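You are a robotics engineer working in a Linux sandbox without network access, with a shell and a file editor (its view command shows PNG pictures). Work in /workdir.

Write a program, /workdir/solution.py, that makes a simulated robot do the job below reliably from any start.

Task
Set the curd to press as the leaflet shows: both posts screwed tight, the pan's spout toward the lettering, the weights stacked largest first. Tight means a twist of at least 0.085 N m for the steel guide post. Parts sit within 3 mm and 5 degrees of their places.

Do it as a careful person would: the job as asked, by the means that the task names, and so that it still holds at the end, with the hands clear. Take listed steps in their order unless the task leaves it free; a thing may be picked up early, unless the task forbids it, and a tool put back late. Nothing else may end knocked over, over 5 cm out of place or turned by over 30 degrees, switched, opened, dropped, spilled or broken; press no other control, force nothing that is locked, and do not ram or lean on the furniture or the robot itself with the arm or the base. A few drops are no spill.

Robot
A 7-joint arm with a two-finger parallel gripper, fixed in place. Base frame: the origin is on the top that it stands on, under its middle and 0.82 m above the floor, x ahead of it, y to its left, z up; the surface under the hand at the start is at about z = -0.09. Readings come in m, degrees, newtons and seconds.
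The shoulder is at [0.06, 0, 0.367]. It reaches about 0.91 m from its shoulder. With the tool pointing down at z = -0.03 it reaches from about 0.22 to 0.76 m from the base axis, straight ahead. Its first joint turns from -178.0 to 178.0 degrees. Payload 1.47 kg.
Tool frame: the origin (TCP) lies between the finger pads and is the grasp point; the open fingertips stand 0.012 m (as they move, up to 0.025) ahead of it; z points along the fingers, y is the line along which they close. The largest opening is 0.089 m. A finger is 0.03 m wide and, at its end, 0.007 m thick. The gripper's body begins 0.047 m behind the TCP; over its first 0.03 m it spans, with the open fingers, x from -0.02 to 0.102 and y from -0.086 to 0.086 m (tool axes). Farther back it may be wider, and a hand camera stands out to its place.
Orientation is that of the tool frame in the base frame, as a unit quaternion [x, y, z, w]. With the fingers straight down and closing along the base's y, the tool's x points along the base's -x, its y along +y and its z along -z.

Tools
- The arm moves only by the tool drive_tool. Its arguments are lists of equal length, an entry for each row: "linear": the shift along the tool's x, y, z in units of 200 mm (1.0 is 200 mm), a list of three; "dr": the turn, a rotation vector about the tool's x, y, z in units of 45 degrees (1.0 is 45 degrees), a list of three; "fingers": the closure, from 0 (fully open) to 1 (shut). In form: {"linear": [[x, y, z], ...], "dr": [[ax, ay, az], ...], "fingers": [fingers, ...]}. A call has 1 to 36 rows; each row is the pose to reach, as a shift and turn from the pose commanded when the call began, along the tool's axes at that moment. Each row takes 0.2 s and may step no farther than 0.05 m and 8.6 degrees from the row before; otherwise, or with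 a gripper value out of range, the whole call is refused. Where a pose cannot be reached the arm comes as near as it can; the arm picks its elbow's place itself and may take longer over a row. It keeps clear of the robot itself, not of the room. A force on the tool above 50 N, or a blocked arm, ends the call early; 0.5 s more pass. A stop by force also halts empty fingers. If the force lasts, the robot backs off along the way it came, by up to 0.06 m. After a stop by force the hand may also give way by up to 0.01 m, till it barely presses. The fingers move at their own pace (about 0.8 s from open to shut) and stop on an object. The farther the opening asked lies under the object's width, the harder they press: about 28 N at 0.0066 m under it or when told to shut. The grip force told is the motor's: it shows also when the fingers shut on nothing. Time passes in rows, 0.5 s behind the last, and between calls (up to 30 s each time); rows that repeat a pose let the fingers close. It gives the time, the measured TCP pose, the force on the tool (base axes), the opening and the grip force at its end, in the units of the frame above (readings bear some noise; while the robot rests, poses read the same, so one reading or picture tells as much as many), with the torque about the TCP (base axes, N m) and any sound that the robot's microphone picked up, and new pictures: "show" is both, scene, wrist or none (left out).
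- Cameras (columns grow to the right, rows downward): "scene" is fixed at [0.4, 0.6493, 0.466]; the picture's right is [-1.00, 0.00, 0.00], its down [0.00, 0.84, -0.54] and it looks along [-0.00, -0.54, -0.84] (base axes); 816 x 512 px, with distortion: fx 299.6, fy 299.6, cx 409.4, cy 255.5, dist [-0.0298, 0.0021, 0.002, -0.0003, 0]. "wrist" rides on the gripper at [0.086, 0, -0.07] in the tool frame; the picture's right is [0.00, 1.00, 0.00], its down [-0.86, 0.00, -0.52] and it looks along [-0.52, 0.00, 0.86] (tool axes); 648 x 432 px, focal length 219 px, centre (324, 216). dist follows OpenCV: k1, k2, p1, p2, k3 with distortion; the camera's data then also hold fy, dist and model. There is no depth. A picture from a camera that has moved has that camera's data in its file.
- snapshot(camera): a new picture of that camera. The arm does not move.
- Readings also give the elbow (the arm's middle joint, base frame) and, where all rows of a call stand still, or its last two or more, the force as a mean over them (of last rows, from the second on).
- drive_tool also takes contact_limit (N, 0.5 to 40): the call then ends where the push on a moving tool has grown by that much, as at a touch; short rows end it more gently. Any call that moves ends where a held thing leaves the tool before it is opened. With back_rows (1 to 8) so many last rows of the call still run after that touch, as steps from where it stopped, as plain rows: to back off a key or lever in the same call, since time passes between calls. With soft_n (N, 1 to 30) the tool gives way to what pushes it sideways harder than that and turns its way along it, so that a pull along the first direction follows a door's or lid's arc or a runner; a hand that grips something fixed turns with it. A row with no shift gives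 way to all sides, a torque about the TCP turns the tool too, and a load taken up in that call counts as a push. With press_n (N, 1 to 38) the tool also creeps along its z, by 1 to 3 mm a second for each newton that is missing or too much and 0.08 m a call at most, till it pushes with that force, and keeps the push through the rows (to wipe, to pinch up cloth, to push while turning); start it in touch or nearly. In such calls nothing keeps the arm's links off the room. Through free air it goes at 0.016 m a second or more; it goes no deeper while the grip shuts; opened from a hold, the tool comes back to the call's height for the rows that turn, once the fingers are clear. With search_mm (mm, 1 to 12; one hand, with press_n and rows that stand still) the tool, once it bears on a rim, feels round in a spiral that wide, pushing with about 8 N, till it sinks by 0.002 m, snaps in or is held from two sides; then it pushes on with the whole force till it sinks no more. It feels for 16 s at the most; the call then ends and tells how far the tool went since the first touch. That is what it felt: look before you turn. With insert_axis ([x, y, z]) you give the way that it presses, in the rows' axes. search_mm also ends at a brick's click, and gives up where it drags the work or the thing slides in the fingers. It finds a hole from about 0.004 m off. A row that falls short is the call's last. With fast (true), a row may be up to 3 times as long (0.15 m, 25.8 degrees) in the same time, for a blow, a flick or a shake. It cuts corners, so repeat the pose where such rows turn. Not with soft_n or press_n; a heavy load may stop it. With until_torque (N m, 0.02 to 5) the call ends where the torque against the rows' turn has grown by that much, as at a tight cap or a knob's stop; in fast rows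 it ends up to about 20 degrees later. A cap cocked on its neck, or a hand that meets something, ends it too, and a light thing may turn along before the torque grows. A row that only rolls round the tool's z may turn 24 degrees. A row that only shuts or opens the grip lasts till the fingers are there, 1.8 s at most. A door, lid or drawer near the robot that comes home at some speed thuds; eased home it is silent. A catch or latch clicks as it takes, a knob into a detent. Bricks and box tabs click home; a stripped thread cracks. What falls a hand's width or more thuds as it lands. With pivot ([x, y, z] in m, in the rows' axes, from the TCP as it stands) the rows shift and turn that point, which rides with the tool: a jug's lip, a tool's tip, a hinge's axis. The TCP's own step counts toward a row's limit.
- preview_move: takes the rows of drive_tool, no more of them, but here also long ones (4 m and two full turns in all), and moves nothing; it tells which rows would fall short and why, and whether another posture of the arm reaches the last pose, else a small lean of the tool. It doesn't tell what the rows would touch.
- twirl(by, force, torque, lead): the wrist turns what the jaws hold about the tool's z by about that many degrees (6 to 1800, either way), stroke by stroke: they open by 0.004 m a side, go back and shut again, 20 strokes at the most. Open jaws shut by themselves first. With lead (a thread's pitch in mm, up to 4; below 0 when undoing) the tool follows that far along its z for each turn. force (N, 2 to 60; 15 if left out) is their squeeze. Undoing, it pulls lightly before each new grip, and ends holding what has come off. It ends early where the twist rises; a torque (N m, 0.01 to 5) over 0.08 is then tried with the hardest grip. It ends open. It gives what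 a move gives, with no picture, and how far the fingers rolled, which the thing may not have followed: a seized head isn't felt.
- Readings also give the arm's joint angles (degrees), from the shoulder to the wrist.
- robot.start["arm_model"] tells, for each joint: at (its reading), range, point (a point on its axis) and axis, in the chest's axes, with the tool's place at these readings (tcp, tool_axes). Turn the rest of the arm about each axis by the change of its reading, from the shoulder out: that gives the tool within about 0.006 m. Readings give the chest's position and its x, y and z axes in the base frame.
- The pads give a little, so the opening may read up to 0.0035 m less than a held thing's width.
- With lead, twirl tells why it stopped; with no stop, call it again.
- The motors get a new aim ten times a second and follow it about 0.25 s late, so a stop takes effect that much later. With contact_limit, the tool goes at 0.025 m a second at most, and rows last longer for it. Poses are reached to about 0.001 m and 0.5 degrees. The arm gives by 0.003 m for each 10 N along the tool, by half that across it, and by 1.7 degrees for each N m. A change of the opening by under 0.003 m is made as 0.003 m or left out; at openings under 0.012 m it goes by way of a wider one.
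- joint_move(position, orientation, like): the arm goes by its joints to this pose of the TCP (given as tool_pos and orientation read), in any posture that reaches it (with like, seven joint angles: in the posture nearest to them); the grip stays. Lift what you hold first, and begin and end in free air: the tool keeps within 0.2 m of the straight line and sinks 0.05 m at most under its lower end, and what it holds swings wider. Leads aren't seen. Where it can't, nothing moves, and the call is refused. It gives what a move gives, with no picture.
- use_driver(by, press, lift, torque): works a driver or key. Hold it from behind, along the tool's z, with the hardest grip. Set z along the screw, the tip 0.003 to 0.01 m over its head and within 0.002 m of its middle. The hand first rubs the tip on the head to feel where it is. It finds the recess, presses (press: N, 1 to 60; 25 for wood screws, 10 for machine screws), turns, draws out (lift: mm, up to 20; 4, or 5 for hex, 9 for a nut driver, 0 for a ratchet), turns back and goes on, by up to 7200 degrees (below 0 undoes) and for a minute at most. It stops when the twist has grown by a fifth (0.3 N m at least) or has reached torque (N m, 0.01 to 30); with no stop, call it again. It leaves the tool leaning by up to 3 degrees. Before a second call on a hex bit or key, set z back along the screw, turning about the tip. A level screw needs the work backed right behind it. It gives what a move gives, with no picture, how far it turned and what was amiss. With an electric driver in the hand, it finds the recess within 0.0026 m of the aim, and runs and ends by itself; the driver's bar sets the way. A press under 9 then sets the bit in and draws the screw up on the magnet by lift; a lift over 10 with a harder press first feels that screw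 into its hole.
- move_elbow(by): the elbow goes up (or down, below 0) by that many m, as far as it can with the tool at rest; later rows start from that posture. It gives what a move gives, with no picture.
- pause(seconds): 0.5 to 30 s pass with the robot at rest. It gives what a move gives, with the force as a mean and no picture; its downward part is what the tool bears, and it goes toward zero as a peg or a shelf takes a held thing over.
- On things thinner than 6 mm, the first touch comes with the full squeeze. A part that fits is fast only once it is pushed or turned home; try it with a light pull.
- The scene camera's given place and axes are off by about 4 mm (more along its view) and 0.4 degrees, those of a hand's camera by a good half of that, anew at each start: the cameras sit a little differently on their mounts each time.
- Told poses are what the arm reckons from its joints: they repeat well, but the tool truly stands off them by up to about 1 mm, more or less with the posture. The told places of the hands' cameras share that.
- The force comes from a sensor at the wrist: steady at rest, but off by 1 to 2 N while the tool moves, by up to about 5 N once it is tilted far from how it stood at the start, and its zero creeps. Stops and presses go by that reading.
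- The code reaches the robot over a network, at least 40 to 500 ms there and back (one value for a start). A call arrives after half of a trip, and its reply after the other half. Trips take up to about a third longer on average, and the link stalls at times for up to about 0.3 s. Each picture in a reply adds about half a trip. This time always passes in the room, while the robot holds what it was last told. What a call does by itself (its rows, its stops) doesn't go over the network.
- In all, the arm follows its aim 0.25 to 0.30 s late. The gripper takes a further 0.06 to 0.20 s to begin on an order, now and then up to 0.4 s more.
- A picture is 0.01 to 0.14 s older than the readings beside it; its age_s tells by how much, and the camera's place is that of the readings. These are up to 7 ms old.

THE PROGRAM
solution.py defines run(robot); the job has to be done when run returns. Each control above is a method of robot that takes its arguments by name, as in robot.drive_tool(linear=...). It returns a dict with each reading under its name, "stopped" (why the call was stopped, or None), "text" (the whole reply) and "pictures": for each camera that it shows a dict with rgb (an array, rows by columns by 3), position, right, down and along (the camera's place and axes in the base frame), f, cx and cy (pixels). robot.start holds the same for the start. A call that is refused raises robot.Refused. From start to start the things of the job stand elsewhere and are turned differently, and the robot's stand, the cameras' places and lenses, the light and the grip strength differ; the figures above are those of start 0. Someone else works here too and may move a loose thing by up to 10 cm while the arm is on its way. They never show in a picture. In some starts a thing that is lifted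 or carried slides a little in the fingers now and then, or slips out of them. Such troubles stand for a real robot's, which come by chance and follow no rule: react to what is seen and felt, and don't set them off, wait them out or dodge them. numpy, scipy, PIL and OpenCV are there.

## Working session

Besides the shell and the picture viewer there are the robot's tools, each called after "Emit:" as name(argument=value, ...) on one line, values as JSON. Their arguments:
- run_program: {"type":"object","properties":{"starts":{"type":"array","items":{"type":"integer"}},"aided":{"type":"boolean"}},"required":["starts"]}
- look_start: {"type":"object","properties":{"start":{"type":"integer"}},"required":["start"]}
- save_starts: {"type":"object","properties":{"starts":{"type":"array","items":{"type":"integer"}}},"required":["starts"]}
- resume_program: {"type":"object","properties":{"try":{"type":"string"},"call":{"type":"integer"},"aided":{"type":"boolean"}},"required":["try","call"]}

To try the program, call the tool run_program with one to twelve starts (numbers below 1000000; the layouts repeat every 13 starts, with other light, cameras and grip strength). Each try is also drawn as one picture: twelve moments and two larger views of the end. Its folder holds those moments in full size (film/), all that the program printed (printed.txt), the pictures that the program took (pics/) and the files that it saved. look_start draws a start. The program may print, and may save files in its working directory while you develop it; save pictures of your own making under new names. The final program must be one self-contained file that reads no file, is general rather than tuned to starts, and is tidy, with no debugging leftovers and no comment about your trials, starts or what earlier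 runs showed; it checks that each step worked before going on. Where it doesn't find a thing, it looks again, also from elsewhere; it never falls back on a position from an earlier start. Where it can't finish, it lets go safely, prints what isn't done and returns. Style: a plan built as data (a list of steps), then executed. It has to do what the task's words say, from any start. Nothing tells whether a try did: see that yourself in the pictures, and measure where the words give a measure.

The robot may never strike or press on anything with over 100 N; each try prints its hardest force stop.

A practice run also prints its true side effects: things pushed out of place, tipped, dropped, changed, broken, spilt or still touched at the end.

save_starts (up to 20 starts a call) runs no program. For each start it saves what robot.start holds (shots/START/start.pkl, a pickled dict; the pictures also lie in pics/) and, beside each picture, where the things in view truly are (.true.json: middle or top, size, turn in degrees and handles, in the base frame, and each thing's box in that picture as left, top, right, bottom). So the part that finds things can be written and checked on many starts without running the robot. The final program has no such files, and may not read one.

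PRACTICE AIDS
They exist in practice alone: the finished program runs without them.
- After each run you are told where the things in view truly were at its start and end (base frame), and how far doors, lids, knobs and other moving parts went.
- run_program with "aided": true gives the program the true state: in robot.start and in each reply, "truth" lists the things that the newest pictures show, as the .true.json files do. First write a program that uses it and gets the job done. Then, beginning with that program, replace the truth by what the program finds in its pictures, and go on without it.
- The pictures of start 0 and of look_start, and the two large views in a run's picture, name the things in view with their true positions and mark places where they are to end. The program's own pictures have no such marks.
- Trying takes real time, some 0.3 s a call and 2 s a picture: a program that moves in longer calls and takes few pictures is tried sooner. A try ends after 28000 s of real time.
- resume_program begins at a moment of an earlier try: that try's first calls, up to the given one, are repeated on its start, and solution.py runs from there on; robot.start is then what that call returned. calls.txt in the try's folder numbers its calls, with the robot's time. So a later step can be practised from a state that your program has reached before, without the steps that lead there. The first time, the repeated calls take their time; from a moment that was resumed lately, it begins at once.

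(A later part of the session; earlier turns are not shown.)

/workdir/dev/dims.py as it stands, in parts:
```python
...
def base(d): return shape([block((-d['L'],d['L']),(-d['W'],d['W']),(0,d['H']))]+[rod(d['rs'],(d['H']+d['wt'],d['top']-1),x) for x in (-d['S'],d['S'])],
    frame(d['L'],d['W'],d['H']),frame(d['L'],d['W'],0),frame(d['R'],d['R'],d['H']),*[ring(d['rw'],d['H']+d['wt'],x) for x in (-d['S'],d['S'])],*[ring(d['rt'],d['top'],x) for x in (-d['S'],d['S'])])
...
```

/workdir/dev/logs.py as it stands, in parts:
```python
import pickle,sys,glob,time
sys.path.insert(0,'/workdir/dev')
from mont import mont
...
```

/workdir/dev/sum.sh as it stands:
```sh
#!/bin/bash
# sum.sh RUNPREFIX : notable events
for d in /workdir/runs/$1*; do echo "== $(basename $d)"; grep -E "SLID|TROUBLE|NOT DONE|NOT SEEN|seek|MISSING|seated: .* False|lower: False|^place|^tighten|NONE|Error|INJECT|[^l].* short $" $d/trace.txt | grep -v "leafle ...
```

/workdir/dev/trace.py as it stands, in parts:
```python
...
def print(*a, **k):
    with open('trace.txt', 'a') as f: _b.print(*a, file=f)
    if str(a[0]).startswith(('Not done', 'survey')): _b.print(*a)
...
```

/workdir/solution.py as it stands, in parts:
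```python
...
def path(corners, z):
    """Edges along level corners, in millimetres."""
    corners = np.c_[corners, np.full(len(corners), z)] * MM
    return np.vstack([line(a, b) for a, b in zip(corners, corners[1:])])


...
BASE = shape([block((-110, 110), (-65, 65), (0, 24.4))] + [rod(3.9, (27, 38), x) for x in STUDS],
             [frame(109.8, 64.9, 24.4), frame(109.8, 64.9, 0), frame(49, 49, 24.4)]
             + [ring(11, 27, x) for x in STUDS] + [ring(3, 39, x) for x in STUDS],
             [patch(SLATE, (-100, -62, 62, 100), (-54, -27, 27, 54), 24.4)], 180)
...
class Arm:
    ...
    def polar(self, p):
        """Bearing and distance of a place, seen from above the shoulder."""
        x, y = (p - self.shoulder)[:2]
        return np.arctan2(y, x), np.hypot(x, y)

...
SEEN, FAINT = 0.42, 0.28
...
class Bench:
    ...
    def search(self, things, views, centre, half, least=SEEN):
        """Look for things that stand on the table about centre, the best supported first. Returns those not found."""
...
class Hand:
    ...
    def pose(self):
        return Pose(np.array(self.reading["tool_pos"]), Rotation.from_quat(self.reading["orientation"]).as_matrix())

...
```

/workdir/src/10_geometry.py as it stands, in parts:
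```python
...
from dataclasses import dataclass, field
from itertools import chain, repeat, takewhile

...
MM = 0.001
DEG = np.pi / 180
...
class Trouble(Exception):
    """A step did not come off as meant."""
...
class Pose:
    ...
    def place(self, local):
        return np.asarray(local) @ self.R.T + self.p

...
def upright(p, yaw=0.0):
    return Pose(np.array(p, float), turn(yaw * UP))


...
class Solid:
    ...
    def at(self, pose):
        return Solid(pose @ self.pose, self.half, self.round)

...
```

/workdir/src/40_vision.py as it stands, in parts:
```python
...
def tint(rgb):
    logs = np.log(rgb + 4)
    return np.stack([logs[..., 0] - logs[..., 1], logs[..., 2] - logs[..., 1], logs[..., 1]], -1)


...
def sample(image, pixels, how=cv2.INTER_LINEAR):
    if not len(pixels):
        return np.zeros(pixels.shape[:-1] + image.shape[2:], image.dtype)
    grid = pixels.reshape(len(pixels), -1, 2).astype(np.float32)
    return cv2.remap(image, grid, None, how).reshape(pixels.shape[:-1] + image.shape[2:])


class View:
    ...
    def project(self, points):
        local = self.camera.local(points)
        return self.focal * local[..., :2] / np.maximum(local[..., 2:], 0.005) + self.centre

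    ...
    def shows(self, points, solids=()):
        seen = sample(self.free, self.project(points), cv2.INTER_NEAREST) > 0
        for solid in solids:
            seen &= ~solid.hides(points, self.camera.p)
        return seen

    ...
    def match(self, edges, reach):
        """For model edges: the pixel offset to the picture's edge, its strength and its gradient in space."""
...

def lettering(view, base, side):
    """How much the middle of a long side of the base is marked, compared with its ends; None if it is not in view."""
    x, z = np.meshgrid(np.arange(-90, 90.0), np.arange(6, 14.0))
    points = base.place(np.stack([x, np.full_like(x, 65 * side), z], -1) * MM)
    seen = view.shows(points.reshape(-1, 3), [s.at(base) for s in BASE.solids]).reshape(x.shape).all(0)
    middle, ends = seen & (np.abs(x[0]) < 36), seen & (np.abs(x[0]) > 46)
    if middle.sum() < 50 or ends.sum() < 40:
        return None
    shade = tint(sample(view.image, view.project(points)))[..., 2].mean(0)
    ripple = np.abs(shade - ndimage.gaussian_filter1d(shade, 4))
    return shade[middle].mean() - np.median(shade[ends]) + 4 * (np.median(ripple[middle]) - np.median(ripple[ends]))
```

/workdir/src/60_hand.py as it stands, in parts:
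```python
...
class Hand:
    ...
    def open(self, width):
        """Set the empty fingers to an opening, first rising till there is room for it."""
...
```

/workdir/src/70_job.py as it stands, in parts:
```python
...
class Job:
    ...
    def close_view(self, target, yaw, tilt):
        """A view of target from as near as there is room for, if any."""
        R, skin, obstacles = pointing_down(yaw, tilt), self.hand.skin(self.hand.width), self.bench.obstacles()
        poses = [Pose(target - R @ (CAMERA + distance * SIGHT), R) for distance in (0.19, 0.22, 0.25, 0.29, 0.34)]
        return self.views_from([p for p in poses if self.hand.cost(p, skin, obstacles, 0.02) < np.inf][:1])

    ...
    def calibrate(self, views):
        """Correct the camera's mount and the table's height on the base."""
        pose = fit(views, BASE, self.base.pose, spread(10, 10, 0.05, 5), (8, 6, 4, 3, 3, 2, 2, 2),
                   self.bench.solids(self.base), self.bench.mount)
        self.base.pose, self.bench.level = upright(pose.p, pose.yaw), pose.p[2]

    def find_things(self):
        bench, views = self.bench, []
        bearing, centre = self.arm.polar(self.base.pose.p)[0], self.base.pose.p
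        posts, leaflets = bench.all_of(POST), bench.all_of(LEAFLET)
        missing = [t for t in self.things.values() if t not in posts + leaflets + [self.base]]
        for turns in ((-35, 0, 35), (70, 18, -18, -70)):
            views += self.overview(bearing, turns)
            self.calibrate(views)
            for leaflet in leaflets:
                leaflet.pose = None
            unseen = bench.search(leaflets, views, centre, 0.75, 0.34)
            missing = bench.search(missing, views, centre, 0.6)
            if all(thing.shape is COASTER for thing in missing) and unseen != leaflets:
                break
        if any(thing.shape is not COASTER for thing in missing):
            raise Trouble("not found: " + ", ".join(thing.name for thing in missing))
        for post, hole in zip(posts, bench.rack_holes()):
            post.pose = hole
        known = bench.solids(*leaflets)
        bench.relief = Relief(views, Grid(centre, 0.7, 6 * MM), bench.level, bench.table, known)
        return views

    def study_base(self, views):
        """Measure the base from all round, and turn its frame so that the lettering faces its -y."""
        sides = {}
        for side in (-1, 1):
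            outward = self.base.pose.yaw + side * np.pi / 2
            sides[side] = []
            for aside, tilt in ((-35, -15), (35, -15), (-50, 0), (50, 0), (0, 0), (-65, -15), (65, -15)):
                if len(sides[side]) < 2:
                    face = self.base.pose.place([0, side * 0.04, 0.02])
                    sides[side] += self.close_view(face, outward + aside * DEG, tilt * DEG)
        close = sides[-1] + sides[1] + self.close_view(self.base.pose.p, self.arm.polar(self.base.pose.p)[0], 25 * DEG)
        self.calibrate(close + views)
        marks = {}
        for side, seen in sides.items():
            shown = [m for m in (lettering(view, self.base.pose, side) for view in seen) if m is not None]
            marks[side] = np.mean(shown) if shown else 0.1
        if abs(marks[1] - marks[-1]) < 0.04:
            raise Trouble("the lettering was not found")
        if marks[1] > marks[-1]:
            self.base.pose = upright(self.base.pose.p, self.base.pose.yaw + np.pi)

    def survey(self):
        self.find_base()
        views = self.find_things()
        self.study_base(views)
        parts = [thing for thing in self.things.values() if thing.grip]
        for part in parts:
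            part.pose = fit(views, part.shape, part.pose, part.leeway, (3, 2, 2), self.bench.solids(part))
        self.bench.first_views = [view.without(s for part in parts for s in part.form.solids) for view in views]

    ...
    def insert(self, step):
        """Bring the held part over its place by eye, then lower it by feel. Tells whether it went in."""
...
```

Emit:
run_program(starts=[130,131,132,133,134,135,136,137,138,139,140,141], aided=true)

```text
start 130: the program ran to its end; ended at 847 s after 362 calls; force stops 0; side effects: none; picture: runs/027_start130/film.png
truly, at the start (base frame, m): cheese press base middle [0.492, 0.345, -0.07], turned 141.0 degrees; blue whey pan middle [0.73, 0.282, -0.079], turned 132.0 degrees; wrapped curd middle [0.333, 0.538, -0.07], turned -81.0 degrees; perforated cheese hoop middle [0.701, 0.425, -0.055], turned 120.0 degrees; wooden follower middle [0.555, 0.5, -0.062], turned -96.0 degrees; pressing bar middle [0.625, 0.116, -0.04], turned 136.0 degrees; large iron weight middle [0.296, 0.433, -0.076], turned -76.0 degrees; medium iron weight middle [0.338, 0.683, -0.079], turned 136.0 degrees; small iron weight middle [0.707, 0.136, -0.079], turned -29.0 degrees; steel guide post middle [0.188, 0.462, -0.002], turned 119.0 degrees; steel guide post middle [0.159, 0.514, -0.002], turned 119.0 degrees; leaflet middle [0.338, 0.162, 0.043], turned 133.0 degrees; drilled post rest middle [0.174, 0.488, -0.072], turned 119.0 degrees; curd stand middle [0.416, 0.536, -0.087], turned 135.0 degrees
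truly, at the end (base frame, m): cheese press base middle [0.491, 0.344, -0.07], turned 141.0 degrees; blue whey pan middle [0.5, 0.353, -0.058], turned 141.0 degrees; perforated cheese hoop middle [0.491, 0.343, -0.03], turned 171.0 degrees; wooden follower middle [0.491, 0.342, 0.008], turned -135.0 degrees; pressing bar middle [0.492, 0.344, 0.086], turned 141.0 degrees; large iron weight middle [0.492, 0.344, 0.066], turned -85.0 degrees; medium iron weight middle [0.492, 0.344, 0.091], turned 97.0 degrees; small iron weight middle [0.492, 0.344, 0.114], turned 2.0 degrees; steel guide post middle [0.557, 0.29, 0.017], turned 64.0 degrees; steel guide post middle [0.426, 0.398, 0.017], turned 101.0 degrees; leaflet middle [0.338, 0.162, 0.043], turned 133.0 degrees; curd stand middle [0.416, 0.536, -0.087], turned 135.0 degrees

start 131: the program ran to its end; ended at 827 s after 360 calls; force stops 0; side effects: none; picture: runs/027_start131/film.png
truly, at the start (base frame, m): cheese press base middle [0.524, 0.174, -0.07], turned 136.0 degrees; blue whey pan middle [0.771, 0.25, -0.079], turned 148.0 degrees; wrapped curd middle [0.48, 0.483, -0.07], turned -45.0 degrees; perforated cheese hoop middle [0.701, 0.374, -0.055], turned 77.0 degrees; wooden follower middle [0.708, 0.098, -0.062], turned 8.0 degrees; pressing bar middle [0.721, -0.059, -0.04], turned 128.0 degrees; large iron weight middle [0.208, 0.256, -0.076], turned 16.0 degrees; medium iron weight middle [0.426, 0.567, -0.079], turned -163.0 degrees; small iron weight middle [0.631, 0.27, -0.079], turned -115.0 degrees; steel guide post middle [0.341, 0.375, -0.002], turned 125.0 degrees; steel guide post middle [0.306, 0.424, -0.002], turned 125.0 degrees; leaflet middle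 [0.371, 0.031, 0.043], turned 137.0 degrees; curd stand middle [0.486, 0.395, -0.087], turned 135.0 degrees; drilled post rest middle [0.324, 0.399, -0.072], turned 125.0 degrees
truly, at the end (base frame, m): cheese press base middle [0.524, 0.173, -0.07], turned 136.0 degrees; blue whey pan middle [0.533, 0.183, -0.058], turned 136.0 degrees; perforated cheese hoop middle [0.525, 0.173, -0.03], turned 38.0 degrees; wooden follower middle [0.525, 0.173, 0.008], turned -6.0 degrees; pressing bar middle [0.524, 0.174, 0.086], turned 136.0 degrees; large iron weight middle [0.524, 0.173, 0.066], turned -56.0 degrees; medium iron weight middle [0.524, 0.174, 0.091], turned -117.0 degrees; small iron weight middle [0.524, 0.174, 0.114], turned -113.0 degrees; steel guide post middle [0.585, 0.115, 0.017], turned 43.0 degrees; steel guide post middle [0.462, 0.232, 0.017], turned 102.0 degrees; leaflet middle [0.371, 0.031, 0.043], turned 137.0 degrees; curd stand middle [0.486, 0.395, -0.087], turned 135.0 degrees; drilled post rest middle [0.324, 0.399, -0.072], turned 125.0 degrees

start 132: the program ran to its end; ended at 793 s after 352 calls; force stops 0; side effects: none; picture: runs/027_start132/film.png
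truly, at the start (base frame, m): cheese press base middle [0.524, 0.24, -0.07], turned 142.0 degrees; blue whey pan middle [0.753, 0.35, -0.079], turned -136.0 degrees; wrapped curd middle [0.487, 0.45, -0.066], turned 50.0 degrees; perforated cheese hoop middle [0.585, 0.383, -0.055], turned 129.0 degrees; wooden follower middle [0.681, 0.139, -0.062], turned 17.0 degrees; pressing bar middle [0.601, -0.052, -0.04], turned 46.0 degrees; large iron weight middle [0.36, 0.338, -0.076], turned -69.0 degrees; medium iron weight middle [0.298, 0.476, -0.079], turned 7.0 degrees; small iron weight middle [0.743, 0.025, -0.079], turned -3.0 degrees; steel guide post middle [0.23, 0.313, -0.002], turned 147.0 degrees; steel guide post middle [0.179, 0.346, -0.002], turned 147.0 degrees; leaflet middle [0.342, 0.06, 0.043], turned 135.0 degrees
truly, at the end (base frame, m): cheese press base middle [0.524, 0.239, -0.07], turned 142.0 degrees; blue whey pan middle [0.533, 0.249, -0.058], turned 142.0 degrees; perforated cheese hoop middle [0.524, 0.24, -0.03], turned 92.0 degrees; wooden follower middle [0.525, 0.24, 0.008], turned 9.0 degrees; pressing bar middle [0.524, 0.239, 0.086], turned 142.0 degrees; large iron weight middle [0.525, 0.239, 0.066], turned -62.0 degrees; medium iron weight middle [0.524, 0.239, 0.091], turned -46.0 degrees; small iron weight middle [0.524, 0.239, 0.114], turned 16.0 degrees; steel guide post middle [0.591, 0.187, 0.017], turned 50.0 degrees; steel guide post middle [0.457, 0.292, 0.017], turned 111.0 degrees; leaflet middle [0.342, 0.06, 0.043], turned 135.0 degrees; curd stand middle [0.431, 0.448, -0.087], turned 103.0 degrees; drilled post rest middle [0.204, 0.329, -0.072], turned 147.0 degrees

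start 133: the simulator could not run this start; take another

start 134: the program ran to its end; ended at 790 s after 329 calls; force stops 0; side effects: none; picture: runs/027_start134/film.png
truly, at the start (base frame, m): cheese press base middle [0.479, 0.267, -0.07], turned 135.0 degrees; blue whey pan middle [0.664, 0.193, -0.079], turned 131.0 degrees; wrapped curd middle [0.541, 0.44, -0.07], turned 23.0 degrees; perforated cheese hoop middle [0.646, 0.38, -0.055], turned 118.0 degrees; wooden follower middle [0.733, 0.323, -0.062], turned -80.0 degrees; pressing bar middle [0.638, 0.052, -0.04], turned -47.0 degrees; large iron weight middle [0.493, 0.566, -0.076], turned 18.0 degrees; medium iron weight middle [0.322, 0.375, -0.079], turned -53.0 degrees; small iron weight middle [0.76, 0.092, -0.079], turned 39.0 degrees; steel guide post middle [0.255, 0.426, -0.002], turned 158.0 degrees; steel guide post middle [0.2, 0.449, -0.002], turned 158.0 degrees; drilled post rest middle [0.227, 0.438, -0.072], turned 158.0 degrees; curd stand middle [0.416, 0.465, -0.087], turned 135.0 degrees; leaflet middle [0.398, 0.051, 0.043], turned 127.0 degrees
truly, at the end (base frame, m): cheese press base middle [0.478, 0.267, -0.07], turned 135.0 degrees; blue whey pan middle [0.488, 0.276, -0.058], turned 136.0 degrees; perforated cheese hoop middle [0.478, 0.266, -0.03], turned 74.0 degrees; wooden follower middle [0.479, 0.266, 0.008], turned -125.0 degrees; pressing bar middle [0.479, 0.266, 0.086], turned -45.0 degrees; large iron weight middle [0.479, 0.265, 0.066], turned -27.0 degrees; medium iron weight middle [0.478, 0.266, 0.091], turned -157.0 degrees; small iron weight middle [0.478, 0.266, 0.114], turned 70.0 degrees; steel guide post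 middle [0.539, 0.207, 0.017], turned 174.0 degrees; steel guide post middle [0.418, 0.326, 0.017], turned 136.0 degrees; leaflet middle [0.398, 0.051, 0.043], turned 127.0 degrees; curd stand middle [0.416, 0.465, -0.087], turned 135.0 degrees; drilled post rest middle [0.227, 0.438, -0.072], turned 157.0 degrees

start 135: the program ran to its end; ended at 738 s after 324 calls; force stops 0; side effects: none; picture: runs/027_start135/film.png
truly, at the start (base frame, m): cheese press base middle [0.465, 0.242, -0.07], turned 131.0 degrees; blue whey pan middle [0.789, 0.222, -0.079], turned 36.0 degrees; wrapped curd middle [0.413, 0.597, -0.07], turned -99.0 degrees; perforated cheese hoop middle [0.603, 0.385, -0.055], turned 122.0 degrees; wooden follower middle [0.533, 0.443, -0.062], turned -153.0 degrees; pressing bar middle [0.623, 0.063, -0.04], turned 133.0 degrees; large iron weight middle [0.329, 0.411, -0.076], turned 21.0 degrees; medium iron weight middle [0.234, 0.467, -0.079], turned 119.0 degrees; small iron weight middle [0.624, 0.164, -0.079], turned 131.0 degrees; steel guide post middle [0.161, 0.357, -0.002], turned 107.0 degrees; steel guide post middle [0.144, 0.414, -0.002], turned 107.0 degrees; leaflet middle [0.351, 0.09, 0.043], turned 135.0 degrees; leaflet middle [0.671, -0.319, 0.043], turned 135.0 degrees
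truly, at the end (base frame, m): cheese press base middle [0.465, 0.242, -0.07], turned 131.0 degrees; blue whey pan middle [0.474, 0.251, -0.058], turned 131.0 degrees; perforated cheese hoop middle [0.465, 0.242, -0.03], turned 73.0 degrees; wooden follower middle [0.466, 0.242, 0.008], turned 151.0 degrees; pressing bar middle [0.465, 0.242, 0.086], turned 131.0 degrees; large iron weight middle [0.465, 0.242, 0.066], turned -29.0 degrees; medium iron weight middle [0.465, 0.242, 0.091], turned 85.0 degrees; small iron weight middle [0.465, 0.242, 0.114], turned -158.0 degrees; steel guide post middle [0.52, 0.178, 0.017], turned 63.0 degrees; steel guide post middle [0.41, 0.307, 0.017], turned 79.0 degrees; leaflet middle [0.351, 0.09, 0.043], turned 135.0 degrees; curd stand middle [0.416, 0.465, -0.087], turned 135.0 degrees

start 136: the program ran to its end; ended at 930 s after 383 calls; force stops 0; side effects: none; picture: runs/027_start136/film.png
truly, at the start (base frame, m): cheese press base middle [0.499, -0.022, 0.02], turned 136.0 degrees; blue whey pan middle [0.337, -0.196, 0.011], turned 55.0 degrees; wrapped curd middle [0.599, -0.375, 0.02], turned 96.0 degrees; perforated cheese hoop middle [0.225, -0.024, 0.035], turned 145.0 degrees; wooden follower middle [0.435, -0.35, 0.028], turned -77.0 degrees; pressing bar middle [0.301, 0.173, 0.05], turned -50.0 degrees; large iron weight middle [0.64, -0.13, 0.014], turned -54.0 degrees; medium iron weight middle [0.379, -0.072, 0.011], turned 34.0 degrees; small iron weight middle [0.242, 0.1, 0.011], turned -91.0 degrees; steel guide post middle [0.754, -0.149, 0.088], turned -77.0 degrees; steel guide post middle [0.768, -0.208, 0.088], turned -77.0 degrees; leaflet middle [0.621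, 0.128, 0.133], turned -45.0 degrees; curd stand middle [0.504, -0.253, 0.003], turned -45.0 degrees
truly, at the end (base frame, m): cheese press base middle [0.499, -0.022, 0.02], turned 136.0 degrees; blue whey pan middle [0.508, -0.013, 0.032], turned 136.0 degrees; perforated cheese hoop middle [0.5, -0.022, 0.06], turned -95.0 degrees; wooden follower middle [0.5, -0.022, 0.098], turned -31.0 degrees; pressing bar middle [0.499, -0.022, 0.176], turned -44.0 degrees; large iron weight middle [0.499, -0.022, 0.156], turned -20.0 degrees; medium iron weight middle [0.499, -0.022, 0.181], turned 155.0 degrees; small iron weight middle [0.498, -0.022, 0.204], turned -119.0 degrees; steel guide post middle [0.437, 0.037, 0.107], turned -54.0 degrees; steel guide post middle [0.56, -0.081, 0.107], turned -58.0 degrees; leaflet middle [0.621, 0.128, 0.133], turned -45.0 degrees; curd stand middle [0.504, -0.253, 0.003], turned -45.0 degrees; drilled post rest middle [0.761, -0.179, 0.018], turned -76.0 degrees

start 137: the program ran to its end; ended at 786 s after 326 calls; force stops 0; side effects: none; picture: runs/027_start137/film.png
truly, at the start (base frame, m): cheese press base middle [0.468, 0.303, -0.07], turned 134.0 degrees; blue whey pan middle [0.674, 0.199, -0.079], turned -51.0 degrees; wrapped curd middle [0.412, 0.574, -0.064], turned 163.0 degrees; perforated cheese hoop middle [0.725, 0.366, -0.055], turned -155.0 degrees; wooden follower middle [0.555, 0.543, -0.062], turned -122.0 degrees; pressing bar middle [0.763, 0.132, -0.04], turned -125.0 degrees; large iron weight middle [0.152, 0.461, -0.076], turned -1.0 degrees; medium iron weight middle [0.226, 0.603, -0.079], turned -50.0 degrees; small iron weight middle [0.632, 0.315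, -0.079], turned -7.0 degrees; steel guide post middle [0.295, 0.46, -0.002], turned 137.0 degrees; steel guide post middle [0.251, 0.501, -0.002], turned 137.0 degrees; leaflet middle [0.326, 0.182, 0.043], turned 134.0 degrees; drilled post rest middle [0.273, 0.481, -0.072], turned 137.0 degrees
truly, at the end (base frame, m): cheese press base middle [0.468, 0.303, -0.07], turned 133.0 degrees; blue whey pan middle [0.478, 0.312, -0.058], turned 134.0 degrees; perforated cheese hoop middle [0.469, 0.303, -0.03], turned -13.0 degrees; wooden follower middle [0.468, 0.303, 0.008], turned 176.0 degrees; pressing bar middle [0.469, 0.303, 0.086], turned -47.0 degrees; large iron weight middle [0.469, 0.302, 0.066], turned -62.0 degrees; medium iron weight middle [0.468, 0.302, 0.091], turned -145.0 degrees; small iron weight middle [0.469, 0.303, 0.114], turned 3.0 degrees; steel guide post middle [0.527, 0.241, 0.017], turned 64.0 degrees; steel guide post middle [0.41, 0.365, 0.017], turned 122.0 degrees; leaflet middle [0.326, 0.182, 0.043], turned 134.0 degrees; drilled post rest middle [0.273, 0.481, -0.072], turned 137.0 degrees; curd stand middle [0.452, 0.587, -0.087], turned 129.0 degrees

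start 138: the program ran to its end; ended at 770 s after 315 calls; force stops 0; side effects: none; picture: runs/027_start138/film.png
truly, at the start (base frame, m): cheese press base middle [0.564, -0.07, -0.07], turned 85.0 degrees; blue whey pan middle [0.576, -0.351, -0.079], turned -14.0 degrees; wrapped curd middle [0.628, 0.254, -0.07], turned -125.0 degrees; perforated cheese hoop middle [0.803, -0.09, -0.055], turned 113.0 degrees; wooden follower middle [0.751, 0.003, -0.062], turned -134.0 degrees; pressing bar middle [0.444, -0.315, -0.04], turned -75.0 degrees; large iron weight middle [0.313, 0.256, -0.076], turned 79.0 degrees; medium iron weight middle [0.457, 0.116, -0.079], turned 111.0 degrees; small iron weight middle [0.755, -0.369, -0.079], turned -57.0 degrees; steel guide post middle [0.497, 0.201, -0.002], turned 93.0 degrees; steel guide post middle [0.493, 0.261, -0.002], turned 93.0 degrees; leaflet middle [0.279, -0.016, 0.043], turned 91.0 degrees; sock middle [-0.031, -0.227, 0.005], its own corners (two of the hem, then the upper outer ends) [[0.123, -0.344, 0.007], [0.029, -0.159, 0.002], [-0.218, -0.158, 0.003], [-0.211, -0.238, 0.003]], the middle of its top edge [0.019, -0.243, 0.002], 100% lying open; leaflet middle [0.25, -0.6, 0.043], turned 90.0 degrees
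truly, at the end (base frame, m): cheese press base middle [0.564, -0.07, -0.07], turned 85.0 degrees; blue whey pan middle [0.577, -0.071, -0.058], turned 85.0 degrees; perforated cheese hoop middle [0.565, -0.071, -0.03], turned 153.0 degrees; wooden follower middle [0.565, -0.071, 0.008], turned 176.0 degrees; pressing bar middle [0.564, -0.07, 0.086], turned -95.0 degrees; large iron weight middle [0.564, -0.07, 0.066], turned -1.0 degrees; medium iron weight middle [0.563, -0.07, 0.091], turned 62.0 degrees; small iron weight middle [0.564, -0.07, 0.114], turned -32.0 degrees; steel guide post middle [0.557, -0.155, 0.017], turned 17.0 degrees; steel guide post middle [0.572, 0.014, 0.017], turned 59.0 degrees; leaflet middle [0.279, -0.016, 0.043], turned 91.0 degrees; curd stand middle [0.623, 0.135, -0.087], turned 90.0 degrees; drilled post rest middle [0.495, 0.231, -0.072], turned 93.0 degrees

start 139: the program ran to its end; ended at 897 s after 317 calls; force stops 0; side effects: none; picture: runs/027_start139/film.png
truly, at the start (base frame, m): cheese press base middle [0.487, 0.322, -0.07], turned 148.0 degrees; blue whey pan middle [0.658, 0.208, -0.079], turned 142.0 degrees; wrapped curd middle [0.445, 0.605, -0.07], turned -7.0 degrees; perforated cheese hoop middle [0.656, 0.378, -0.055], turned 149.0 degrees; wooden follower middle [0.604, 0.459, -0.062], turned -122.0 degrees; pressing bar middle [0.631, 0.065, -0.04], turned 135.0 degrees; large iron weight middle [0.318, 0.407, -0.076], turned 128.0 degrees; medium iron weight middle [0.129, 0.419, -0.079], turned 125.0 degrees; small iron weight middle [0.72, 0.129, -0.079], turned 140.0 degrees; steel guide post middle [0.281, 0.542, -0.002], turned 136.0 degrees; steel guide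 post middle [0.238, 0.584, -0.002], turned 136.0 degrees; leaflet middle [0.299, 0.21, 0.043], turned 135.0 degrees; drilled post rest middle [0.26, 0.563, -0.072], turned 136.0 degrees
truly, at the end (base frame, m): cheese press base middle [0.487, 0.322, -0.07], turned 148.0 degrees; blue whey pan middle [0.495, 0.333, -0.058], turned 148.0 degrees; perforated cheese hoop middle [0.487, 0.322, -0.03], turned 118.0 degrees; wooden follower middle [0.487, 0.322, 0.008], turned -168.0 degrees; pressing bar middle [0.487, 0.321, 0.086], turned 148.0 degrees; large iron weight middle [0.487, 0.322, 0.066], turned 141.0 degrees; medium iron weight middle [0.488, 0.322, 0.091], turned 63.0 degrees; small iron weight middle [0.487, 0.321, 0.114], turned 153.0 degrees; steel guide post middle [0.56, 0.277, 0.017], turned 61.0 degrees; steel guide post middle [0.415, 0.367, 0.017], turned 123.0 degrees; leaflet middle [0.299, 0.21, 0.043], turned 135.0 degrees; curd stand middle [0.38, 0.501, -0.087], turned 135.0 degrees; drilled post rest middle [0.26, 0.562, -0.072], turned 136.0 degrees

start 140: the program ran to its end; ended at 756 s after 332 calls; force stops 0; side effects: none; picture: runs/027_start140/film.png
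truly, at the start (base frame, m): cheese press base middle [0.516, 0.288, -0.07], turned 134.0 degrees; blue whey pan middle [0.713, 0.185, -0.079], turned 106.0 degrees; wrapped curd middle [0.267, 0.562, -0.07], turned 39.0 degrees; perforated cheese hoop middle [0.671, 0.447, -0.055], turned -159.0 degrees; wooden follower middle [0.351, 0.373, -0.062], turned -118.0 degrees; pressing bar middle [0.643, 0.034, -0.04], turned 141.0 degrees; large iron weight middle [0.565, 0.494, -0.076], turned 46.0 degrees; medium iron weight middle [0.462, 0.605, -0.079], turned 117.0 degrees; small iron weight middle [0.746, 0.031, -0.079], turned -43.0 degrees; steel guide post middle [0.205, 0.4, -0.002], turned 166.0 degrees; steel guide post middle [0.147, 0.414, -0.002], turned 166.0 degrees; leaflet middle [0.298, 0.112, 0.043], turned 134.0 degrees
truly, at the end (base frame, m): cheese press base middle [0.515, 0.287, -0.07], turned 134.0 degrees; blue whey pan middle [0.525, 0.295, -0.058], turned 134.0 degrees; perforated cheese hoop middle [0.515, 0.287, -0.03], turned 169.0 degrees; wooden follower middle [0.515, 0.287, 0.008], turned -165.0 degrees; pressing bar middle [0.515, 0.286, 0.086], turned 134.0 degrees; large iron weight middle [0.514, 0.286, 0.066], turned 14.0 degrees; medium iron weight middle [0.514, 0.286, 0.091], turned 92.0 degrees; small iron weight middle [0.514, 0.286, 0.114], turned 15.0 degrees; steel guide post middle [0.574, 0.225, 0.017], turned -178.0 degrees; steel guide post middle [0.457, 0.348, 0.017], turned 140.0 degrees; leaflet middle [0.298, 0.112, 0.043], turned 134.0 degrees; curd stand middle [0.416, 0.465, -0.087], turned 135.0 degrees

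start 141: the program ran to its end; ended at 919 s after 398 calls; force stops 0; side effects: none; picture: runs/027_start141/film.png
truly, at the start (base frame, m): cheese press base middle [0.459, 0.246, -0.07], turned 157.0 degrees; blue whey pan middle [0.764, 0.33, -0.079], turned -141.0 degrees; wrapped curd middle [0.202, 0.476, -0.07], turned -136.0 degrees; perforated cheese hoop middle [0.61, 0.509, -0.055], turned -85.0 degrees; wooden follower middle [0.554, 0.431, -0.062], turned 64.0 degrees; pressing bar middle [0.641, 0.02, -0.04], turned 141.0 degrees; large iron weight middle [0.281, 0.33, -0.076], turned -130.0 degrees; medium iron weight middle [0.462, 0.581, -0.079], turned -37.0 degrees; small iron weight middle [0.768, 0.06, -0.079], turned -37.0 degrees; steel guide post middle [0.327, 0.523, -0.002], turned 165.0 degrees; steel guide post middle [0.269, 0.539, -0.002], turned 165.0 degrees; drilled post rest middle [0.298, 0.531, -0.072], turned 165.0 degrees; curd stand middle [0.416, 0.465, -0.087], turned 135.0 degrees; leaflet middle [0.295, 0.097, 0.043], turned 137.0 degrees
truly, at the end (base frame, m): cheese press base middle [0.459, 0.246, -0.07], turned 157.0 degrees; blue whey pan middle [0.465, 0.258, -0.058], turned 157.0 degrees; perforated cheese hoop middle [0.459, 0.246, -0.03], turned -109.0 degrees; wooden follower middle [0.459, 0.247, 0.008], turned 55.0 degrees; pressing bar middle [0.459, 0.246, 0.086], turned 157.0 degrees; large iron weight middle [0.459, 0.246, 0.066], turned -112.0 degrees; medium iron weight middle [0.459, 0.246, 0.091], turned -61.0 degrees; small iron weight middle [0.459, 0.246, 0.114], turned -18.0 degrees; steel guide post middle [0.537, 0.212, 0.017], turned -180.0 degrees; steel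 guide post middle [0.381, 0.28, 0.017], turned 134.0 degrees; leaflet middle [0.295, 0.097, 0.043], turned 137.0 degrees; curd stand middle [0.416, 0.465, -0.087], turned 135.0 degrees; drilled post rest middle [0.298, 0.531, -0.072], turned 165.0 degrees
```

```bash
cd /workdir; dev/sum.sh 027 150 12; grep -h "rolled" runs/027_*/trace.txt | grep "NOT OK" | sed 's/.*NOT OK//' | cut -c1-60 | sort | uniq -c | sort -rn | head; cat runs/027_*/printed.txt | head
```

```text
== 027_start130
 in_fingers: first post 0.68 hold [ -1.3 -0.5 143.7] [-0.3 0.2] err [-0.3 0. -0.6] lean 0.3/0 SLID
 in_fingers: pan 0.81 hold [ -0.4 -46.6 37.5] [0.2 0.1] err [-0.4 0.6 -0.5] lean 0.1/1 yaw -0.1 SLID
 search: curd MISSING
 TROUBLE in drive_tool insert/carry: it slipped out of the fingers
place small weight: it slipped out of the fingers
 attempt: place small weight try 1 NOT DONE t=748
 seek: small weight 4 views 0.79 at [711.8 138.1 -90.2] leeway 0 err [-0.2 0.1 -0.2] lean 0.0/0
 TROUBLE in drive_tool place/take: it slipped out of the fingers
place small weight: it slipped out of the fingers
 attempt: place small weight try 2 NOT DONE t=788
 seek: small weight 4 views 0.79 at [708.1 145.9 -90.1] leeway 0 err [ 0.1 -0.1 -0.1] lean 0.0/0
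 in_fingers: small weight 0.74 hold [-0.6 -0. 30.8] [-1.8 -0. ] err [-0.5 0.6 -0.2] lean 1.8/0 SLID
== 027_start131
 in_fingers: first post 0.78 hold [ -0.9 0. 143.7] [-0.7 0. ] err [-0.5 -1.6 -1.1] lean 0.9/0 SLID
 TROUBLE in drive_tool insert/carry: it slipped out of the fingers
place pan: it slipped out of the fingers
 attempt: place pan try 1 NOT DONE t=382
 seek: pan 4 views 0.72 at [762.3 240. -89. ] leeway 0 err [-0.7 1. 1. ] lean 0.0/0 yaw -0.2
 in_fingers: bar 0.47 hold [ 0.8 -1.4 128.6] [0.2 0.9] err [1.7 0.5 5.2] lean 0.7/1 yaw -1.2 SLID
 TROUBLE in drive_tool put_down/carry: it slipped out of the fingers
place bar: it slipped out of the fingers
 attempt: place bar try 1 NOT DONE t=615
 seek: bar 4 views 0.74 at [721.4 -56.8 -89.9] leeway 0 err [0.4 1.2 0.1] lean 0.0/0 yaw 0.0
== 027_start132
 attempt: place pan try 1 NOT DONE t=408
 in_fingers: curd 0.71 hold [ 0.5 0.2 35.1] [ 0.2 -0.1] err [ 0.8 -0.1 0.9] lean 0.1/1 SLID
== 027_start134
 search: rack 0.69; curd stand 0.78; pan 0.54; curd 0.71; hoop 0.78; follower MISSING; bar 0.75; large weight 0.83; medium weight 0.84; small weight 0
 in_fingers: first post 0.80 hold [ -2.1 0.1 146.2] [-0.5 0.1] err [-0.2 0.1 -0.4] lean 0.3/0 SLID
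== 027_start135
 in_fingers: curd 0.80 hold [ 1.2 -0. 36.5] [-2.7 -0.1] err [ 0. -0.1 2.1] lean 0.8/0 SLID
 search: follower MISSING
== 027_start136
 TROUBLE in joint_move insert/carry: it slipped out of the fingers
place hoop: it slipped out of the fingers
 attempt: place hoop try 1 NOT DONE t=507
 seek: hoop 4 views 0.64 at [326.1 -57.8 29.7] leeway 0 err [-0.3 0.3 -1.3] lean 90.0/90
 TROUBLE in joint_move put_down/carry: joint_move was refused: it found no way there; nothing moved
place hoop: joint_move was refused: it found no way there; nothing moved
 attempt: place hoop try 2 NOT DONE t=570
 attempt: place hoop try 3 NOT DONE t=588
 TROUBLE in drive_tool insert/carry: it slipped out of the fingers
place large weight: it slipped out of the fingers
 attempt: place large weight try 1 NOT DONE t=762
 seek: large weight 4 views 0.82 at [ 638. -131.3 -0.5] leeway 0 err [ 0. -0.3 -0.5] lean 0.0/0
== 027_start137
 in_fingers: pan 0.78 hold [ -2. -46.9 48.7] [-0.2 -0.4] err [-0.5 1.7 -3.7] lean 0.7/4 yaw -0.3 SLID
== 027_start138
 search: curd MISSING
== 027_start139
 route: NONE margin 0.008
== 027_start140
 TROUBLE in drive_tool insert/carry: it slipped out of the fingers
place medium weight: it slipped out of the fingers
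 attempt: place medium weight try 1 NOT DONE t=645
 seek: medium weight 4 views 0.78 at [470. 602.2 -88.7] leeway 0 err [-0. -0.8 1.8] lean 0.0/0
== 027_start141
 attempt: place pan try 1 NOT DONE t=405
 search: follower MISSING
place follower: it is not where it was
 attempt: place follower try 1 NOT DONE t=565
 seek: follower 4 views 0.52 at [569.1 348.4 -89.1] leeway 0 err [ 0.1 -0.6 0.6] lean 0.0/0
 in_fingers: bar 0.71 hold [ 0. -0.1 94.4] [-0.3 -0. ] err [-0.5 0.4 -1.1] lean 0.4/0 yaw -0.1 SLID
 TROUBLE in drive_tool insert/carry: it slipped out of the fingers
place large weight: it slipped out of the fingers
 attempt: place large weight try 1 NOT DONE t=708
 seek: large weight 4 views 0.82 at [284.4 329. -89.8] leeway 0 err [-0.6 -0. 0.2] lean 0.0/0
 TROUBLE in drive_tool insert/carry: it slipped out of the fingers
place small weight: it slipped out of the fingers
     22  the twist at the wrist rose to the torque asked for rolled 
      4  short rolled 1100.0 Tz 0.01 
      4  short rolled 1100.0 Tz 0.0 
      4  short rolled 1090.0 Tz 0.01 
      3  short rolled 1090.0 Tz 0.0 
      1  short rolled 1100.0 Tz -0.02 
      1  short rolled 1100.0 Tz -0.01 
      1  short rolled 1090.0 Tz 0.02 
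      1  short rolled 1090.0 Tz -0.02 
      1  short rolled 1090.0 Tz -0.01 
```

```bash
cd /workdir && python3 - <<'E'
import re,glob,collections,numpy as np
M=collections.defaultdict(list); let=[]; miss=[]
for d in sorted(glob.glob('runs/01[3578]_*')+glob.glob('runs/02[3467]_*')):
    try: T=open(d+'/trace.txt').read().split('\n')
    except: continue
    m={1:[],-1:[]}
    for ln in T:
        if 'choose_grasp' in ln: break
        if ln.startswith('  search:'):
            for part in ln[10:].rsplit(' [',1)[0].split('; '):
                k=re.match(r'([a-z ]+) (MISSING|[-\d.]+)',part)
                if k[2]=='MISSING':
                    if 'leaflet' not in k[1]: miss.append((d[5:],k[1]))
                else: M[k[1]].append(float(k[2]))
        k=re.match(r'\s+lettering (-?1) (-?[\d.]+)',ln)
        if k: m[int(k[1])].append(float(k[2]))
    if m[1] or m[-1]:
        a,b=[np.mean(m[s]) if m[s] else 0.1 for s in (1,-1)]
        let.append((round(abs(a-b),3),round(max(a,b),3),round(min(a,b),3),len(m[1]),len(m[-1]),d[5:]))
for k,v in M.items(): print(k,len(v),np.sort(v)[:6],np.median(v))
print(miss); print(*sorted(let)[:8],sep='\n'); print(np.median([l[0] for l in let]),len(let))
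E
```

```text
leaflet 83 [0.56 0.58 0.6  0.61 0.61 0.61] 0.73
other leaflet 78 [0.36 0.36 0.41 0.46 0.47 0.49] 0.665
rack 111 [0.54 0.55 0.57 0.58 0.58 0.59] 0.69
curd stand 80 [0.64 0.68 0.71 0.71 0.71 0.72] 0.82
pan 127 [0.44 0.47 0.47 0.48 0.48 0.49] 0.62
curd 124 [0.43 0.44 0.44 0.45 0.46 0.46] 0.73
hoop 128 [0.63 0.64 0.64 0.65 0.66 0.68] 0.78
follower 107 [0.42 0.43 0.44 0.45 0.46 0.47] 0.58
bar 104 [0.62 0.67 0.68 0.68 0.69 0.69] 0.74
large weight 103 [0.58 0.6  0.61 0.64 0.65 0.67] 0.81
medium weight 100 [0.62 0.62 0.62 0.63 0.63 0.64] 0.78
small weight 102 [0.57 0.63 0.64 0.64 0.65 0.7 ] 0.78
[('013_start21', 'curd'), ('013_start28', 'follower'), ('015_start35', 'pan'), ('015_start35', 'curd'), ('015_start35', 'follower'), ('017_start41', 'pan'), ('017_start41', 'hoop'), ('023_start54', 'pan'), ('027_start134', 'follower')]
(np.float64(0.493), np.float64(0.475), np.float64(-0.018), 2, 2, '023_start64')
(np.float64(0.501), np.float64(0.428), np.float64(-0.072), 2, 2, '024_start58')
(np.float64(0.563), np.float64(0.444), np.float64(-0.12), 2, 2, '017_start38')
(np.float64(0.57), np.float64(0.484), np.float64(-0.086), 2, 2, '027_start136')
(np.float64(0.577), np.float64(0.542), np.float64(-0.036), 2, 2, '018_start51')
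(np.float64(0.583), np.float64(0.524), np.float64(-0.059), 2, 2, '017_start45')
(np.float64(0.588), np.float64(0.544), np.float64(-0.044), 2, 2, '023_start97')
(np.float64(0.604), np.float64(0.554), np.float64(-0.05), 2, 2, '023_start71')
0.9795 80
```

```bash
cd /workdir && python3 - <<'E'
import re,glob,numpy as np
lo=[];hi=[];n=[]
for d in sorted(glob.glob('runs/01[3578]_*')+glob.glob('runs/02[3467]_*')):
    try: T=open(d+'/trace.txt').read().split('\n')
    except: continue
    m={1:[],-1:[]}
    for ln in T:
        k=re.match(r'\s+lettering (-?1) (-?[\d.]+)',ln)
        if k: m[int(k[1])].append(float(k[2]))
    if m[1] or m[-1]:
        s=sorted(m.values(),key=lambda v:np.mean(v) if v else 0.25); lo+=s[0]; hi+=s[1]; n.append((len(s[0]),len(s[1])))
print(np.sort(lo)[-6:],np.sort(hi)[:6]); import collections; print(collections.Counter(n))
E
cat > /tmp/e.py <<'E'
import sys; sys.path.insert(0,'/workdir/dev'); from ed import sub
s=open('/workdir/src/70_job.py').read()
a=s.index('    def study_base'); b=s.index('    def survey')
sub('70_job.py',s[a:b],'''    def side_views(self, side):
        """Views of a long side of the base, from one place after another."""
        outward, face = self.base.pose.yaw + side * np.pi / 2, self.base.pose.place([0, side * 0.04, 0.02])
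        for aside, tilt in ((-35, -15), (35, -15), (-50, 0), (50, 0), (0, 0), (-65, -15), (65, -15)):
            yield from self.close_view(face, outward + aside * DEG, tilt * DEG)

    def study_base(self, views):
        """Measure the base from all round, and turn its frame so that the lettering faces its -y."""
        more, seen = {side: self.side_views(side) for side in (-1, 1)}, {-1: [], 1: []}
        for _ in range(3):
            for side in seen:
                seen[side] += islice(more[side], 2)
            views = self.close_view(self.base.pose.p, self.arm.polar(self.base.pose.p)[0], 25 * DEG) + views
            self.calibrate(seen[-1] + seen[1] + views)
            behind = lettering(seen[1], self.base.pose, 1) - lettering(seen[-1], self.base.pose, -1)
            if abs(behind) > 0.1:
                self.base.pose = upright(self.base.pose.p, self.base.pose.yaw + np.pi * (behind > 0))
                return
        raise Trouble("the lettering was not found")

''')
sub('10_geometry.py','chain, repeat','chain, islice, repeat')
sub('70_job.py','''        for turns in ((-35, 0, 35), (70, 18, -18, -70)):
''','''        for turns, least in (((-35, 0, 35), SEEN), ((70, 18, -18, -70), SEEN), ((-50, -9, 9, 50), FAINT)):
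''')
sub('70_job.py','missing = bench.search(missing, views, centre, 0.6)','missing = bench.search(missing, views, centre, 0.6, least)')
s=open('/workdir/src/40_vision.py').read()
a=s.index('def lettering')
sub('40_vision.py',s[a:],'''def lettering(views, base, side):
    """How much the middle of a long side of the base is marked, compared with its ends.

    A side that is not in view counts as between blank and lettered.
    """
    x, z = np.meshgrid(np.arange(-90, 90.0), np.arange(6, 14.0))
    points, marks = base.place(np.stack([x, np.full_like(x, 65 * side), z], -1) * MM), []
    for view in views:
        seen = view.shows(points.reshape(-1, 3), BASE.at(base).solids).reshape(x.shape).all(0)
        middle, ends = seen & (np.abs(x[0]) < 36), seen & (np.abs(x[0]) > 46)
        if middle.sum() >= 50 and ends.sum() >= 40:
            shade = tint(sample(view.image, view.project(points)))[..., 2].mean(0)
            ripple = np.abs(shade - ndimage.gaussian_filter1d(shade, 4))
            lighter = shade[middle].mean() - np.median(shade[ends])
            marks.append(lighter + 4 * (np.median(ripple[middle]) - np.median(ripple[ends])))
    return np.mean(marks) if marks else 0.22
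''')
E
python3 /tmp/e.py; awk 'length>120{print FILENAME":"FNR": "$0}' src/*.py; ./build.sh; wc -l solution.py
```

```text
[0.041 0.041 0.042 0.044 0.046 0.066] [0.425 0.426 0.431 0.431 0.454 0.456]
Counter({(2, 2): 80})
1805 solution.py
```

```bash
cd /workdir; cp solution.py /tmp/solution_028.py; tail -5 solution.py
```

```text
        while job.left and job.tries[job.left[0]] < TRIES:
            job.attempt(job.left[0])
    job.let_go()
    if job.left:
        print("Not done: " + ", ".join(f"{step.action} {step.part}" for step in job.left))
```

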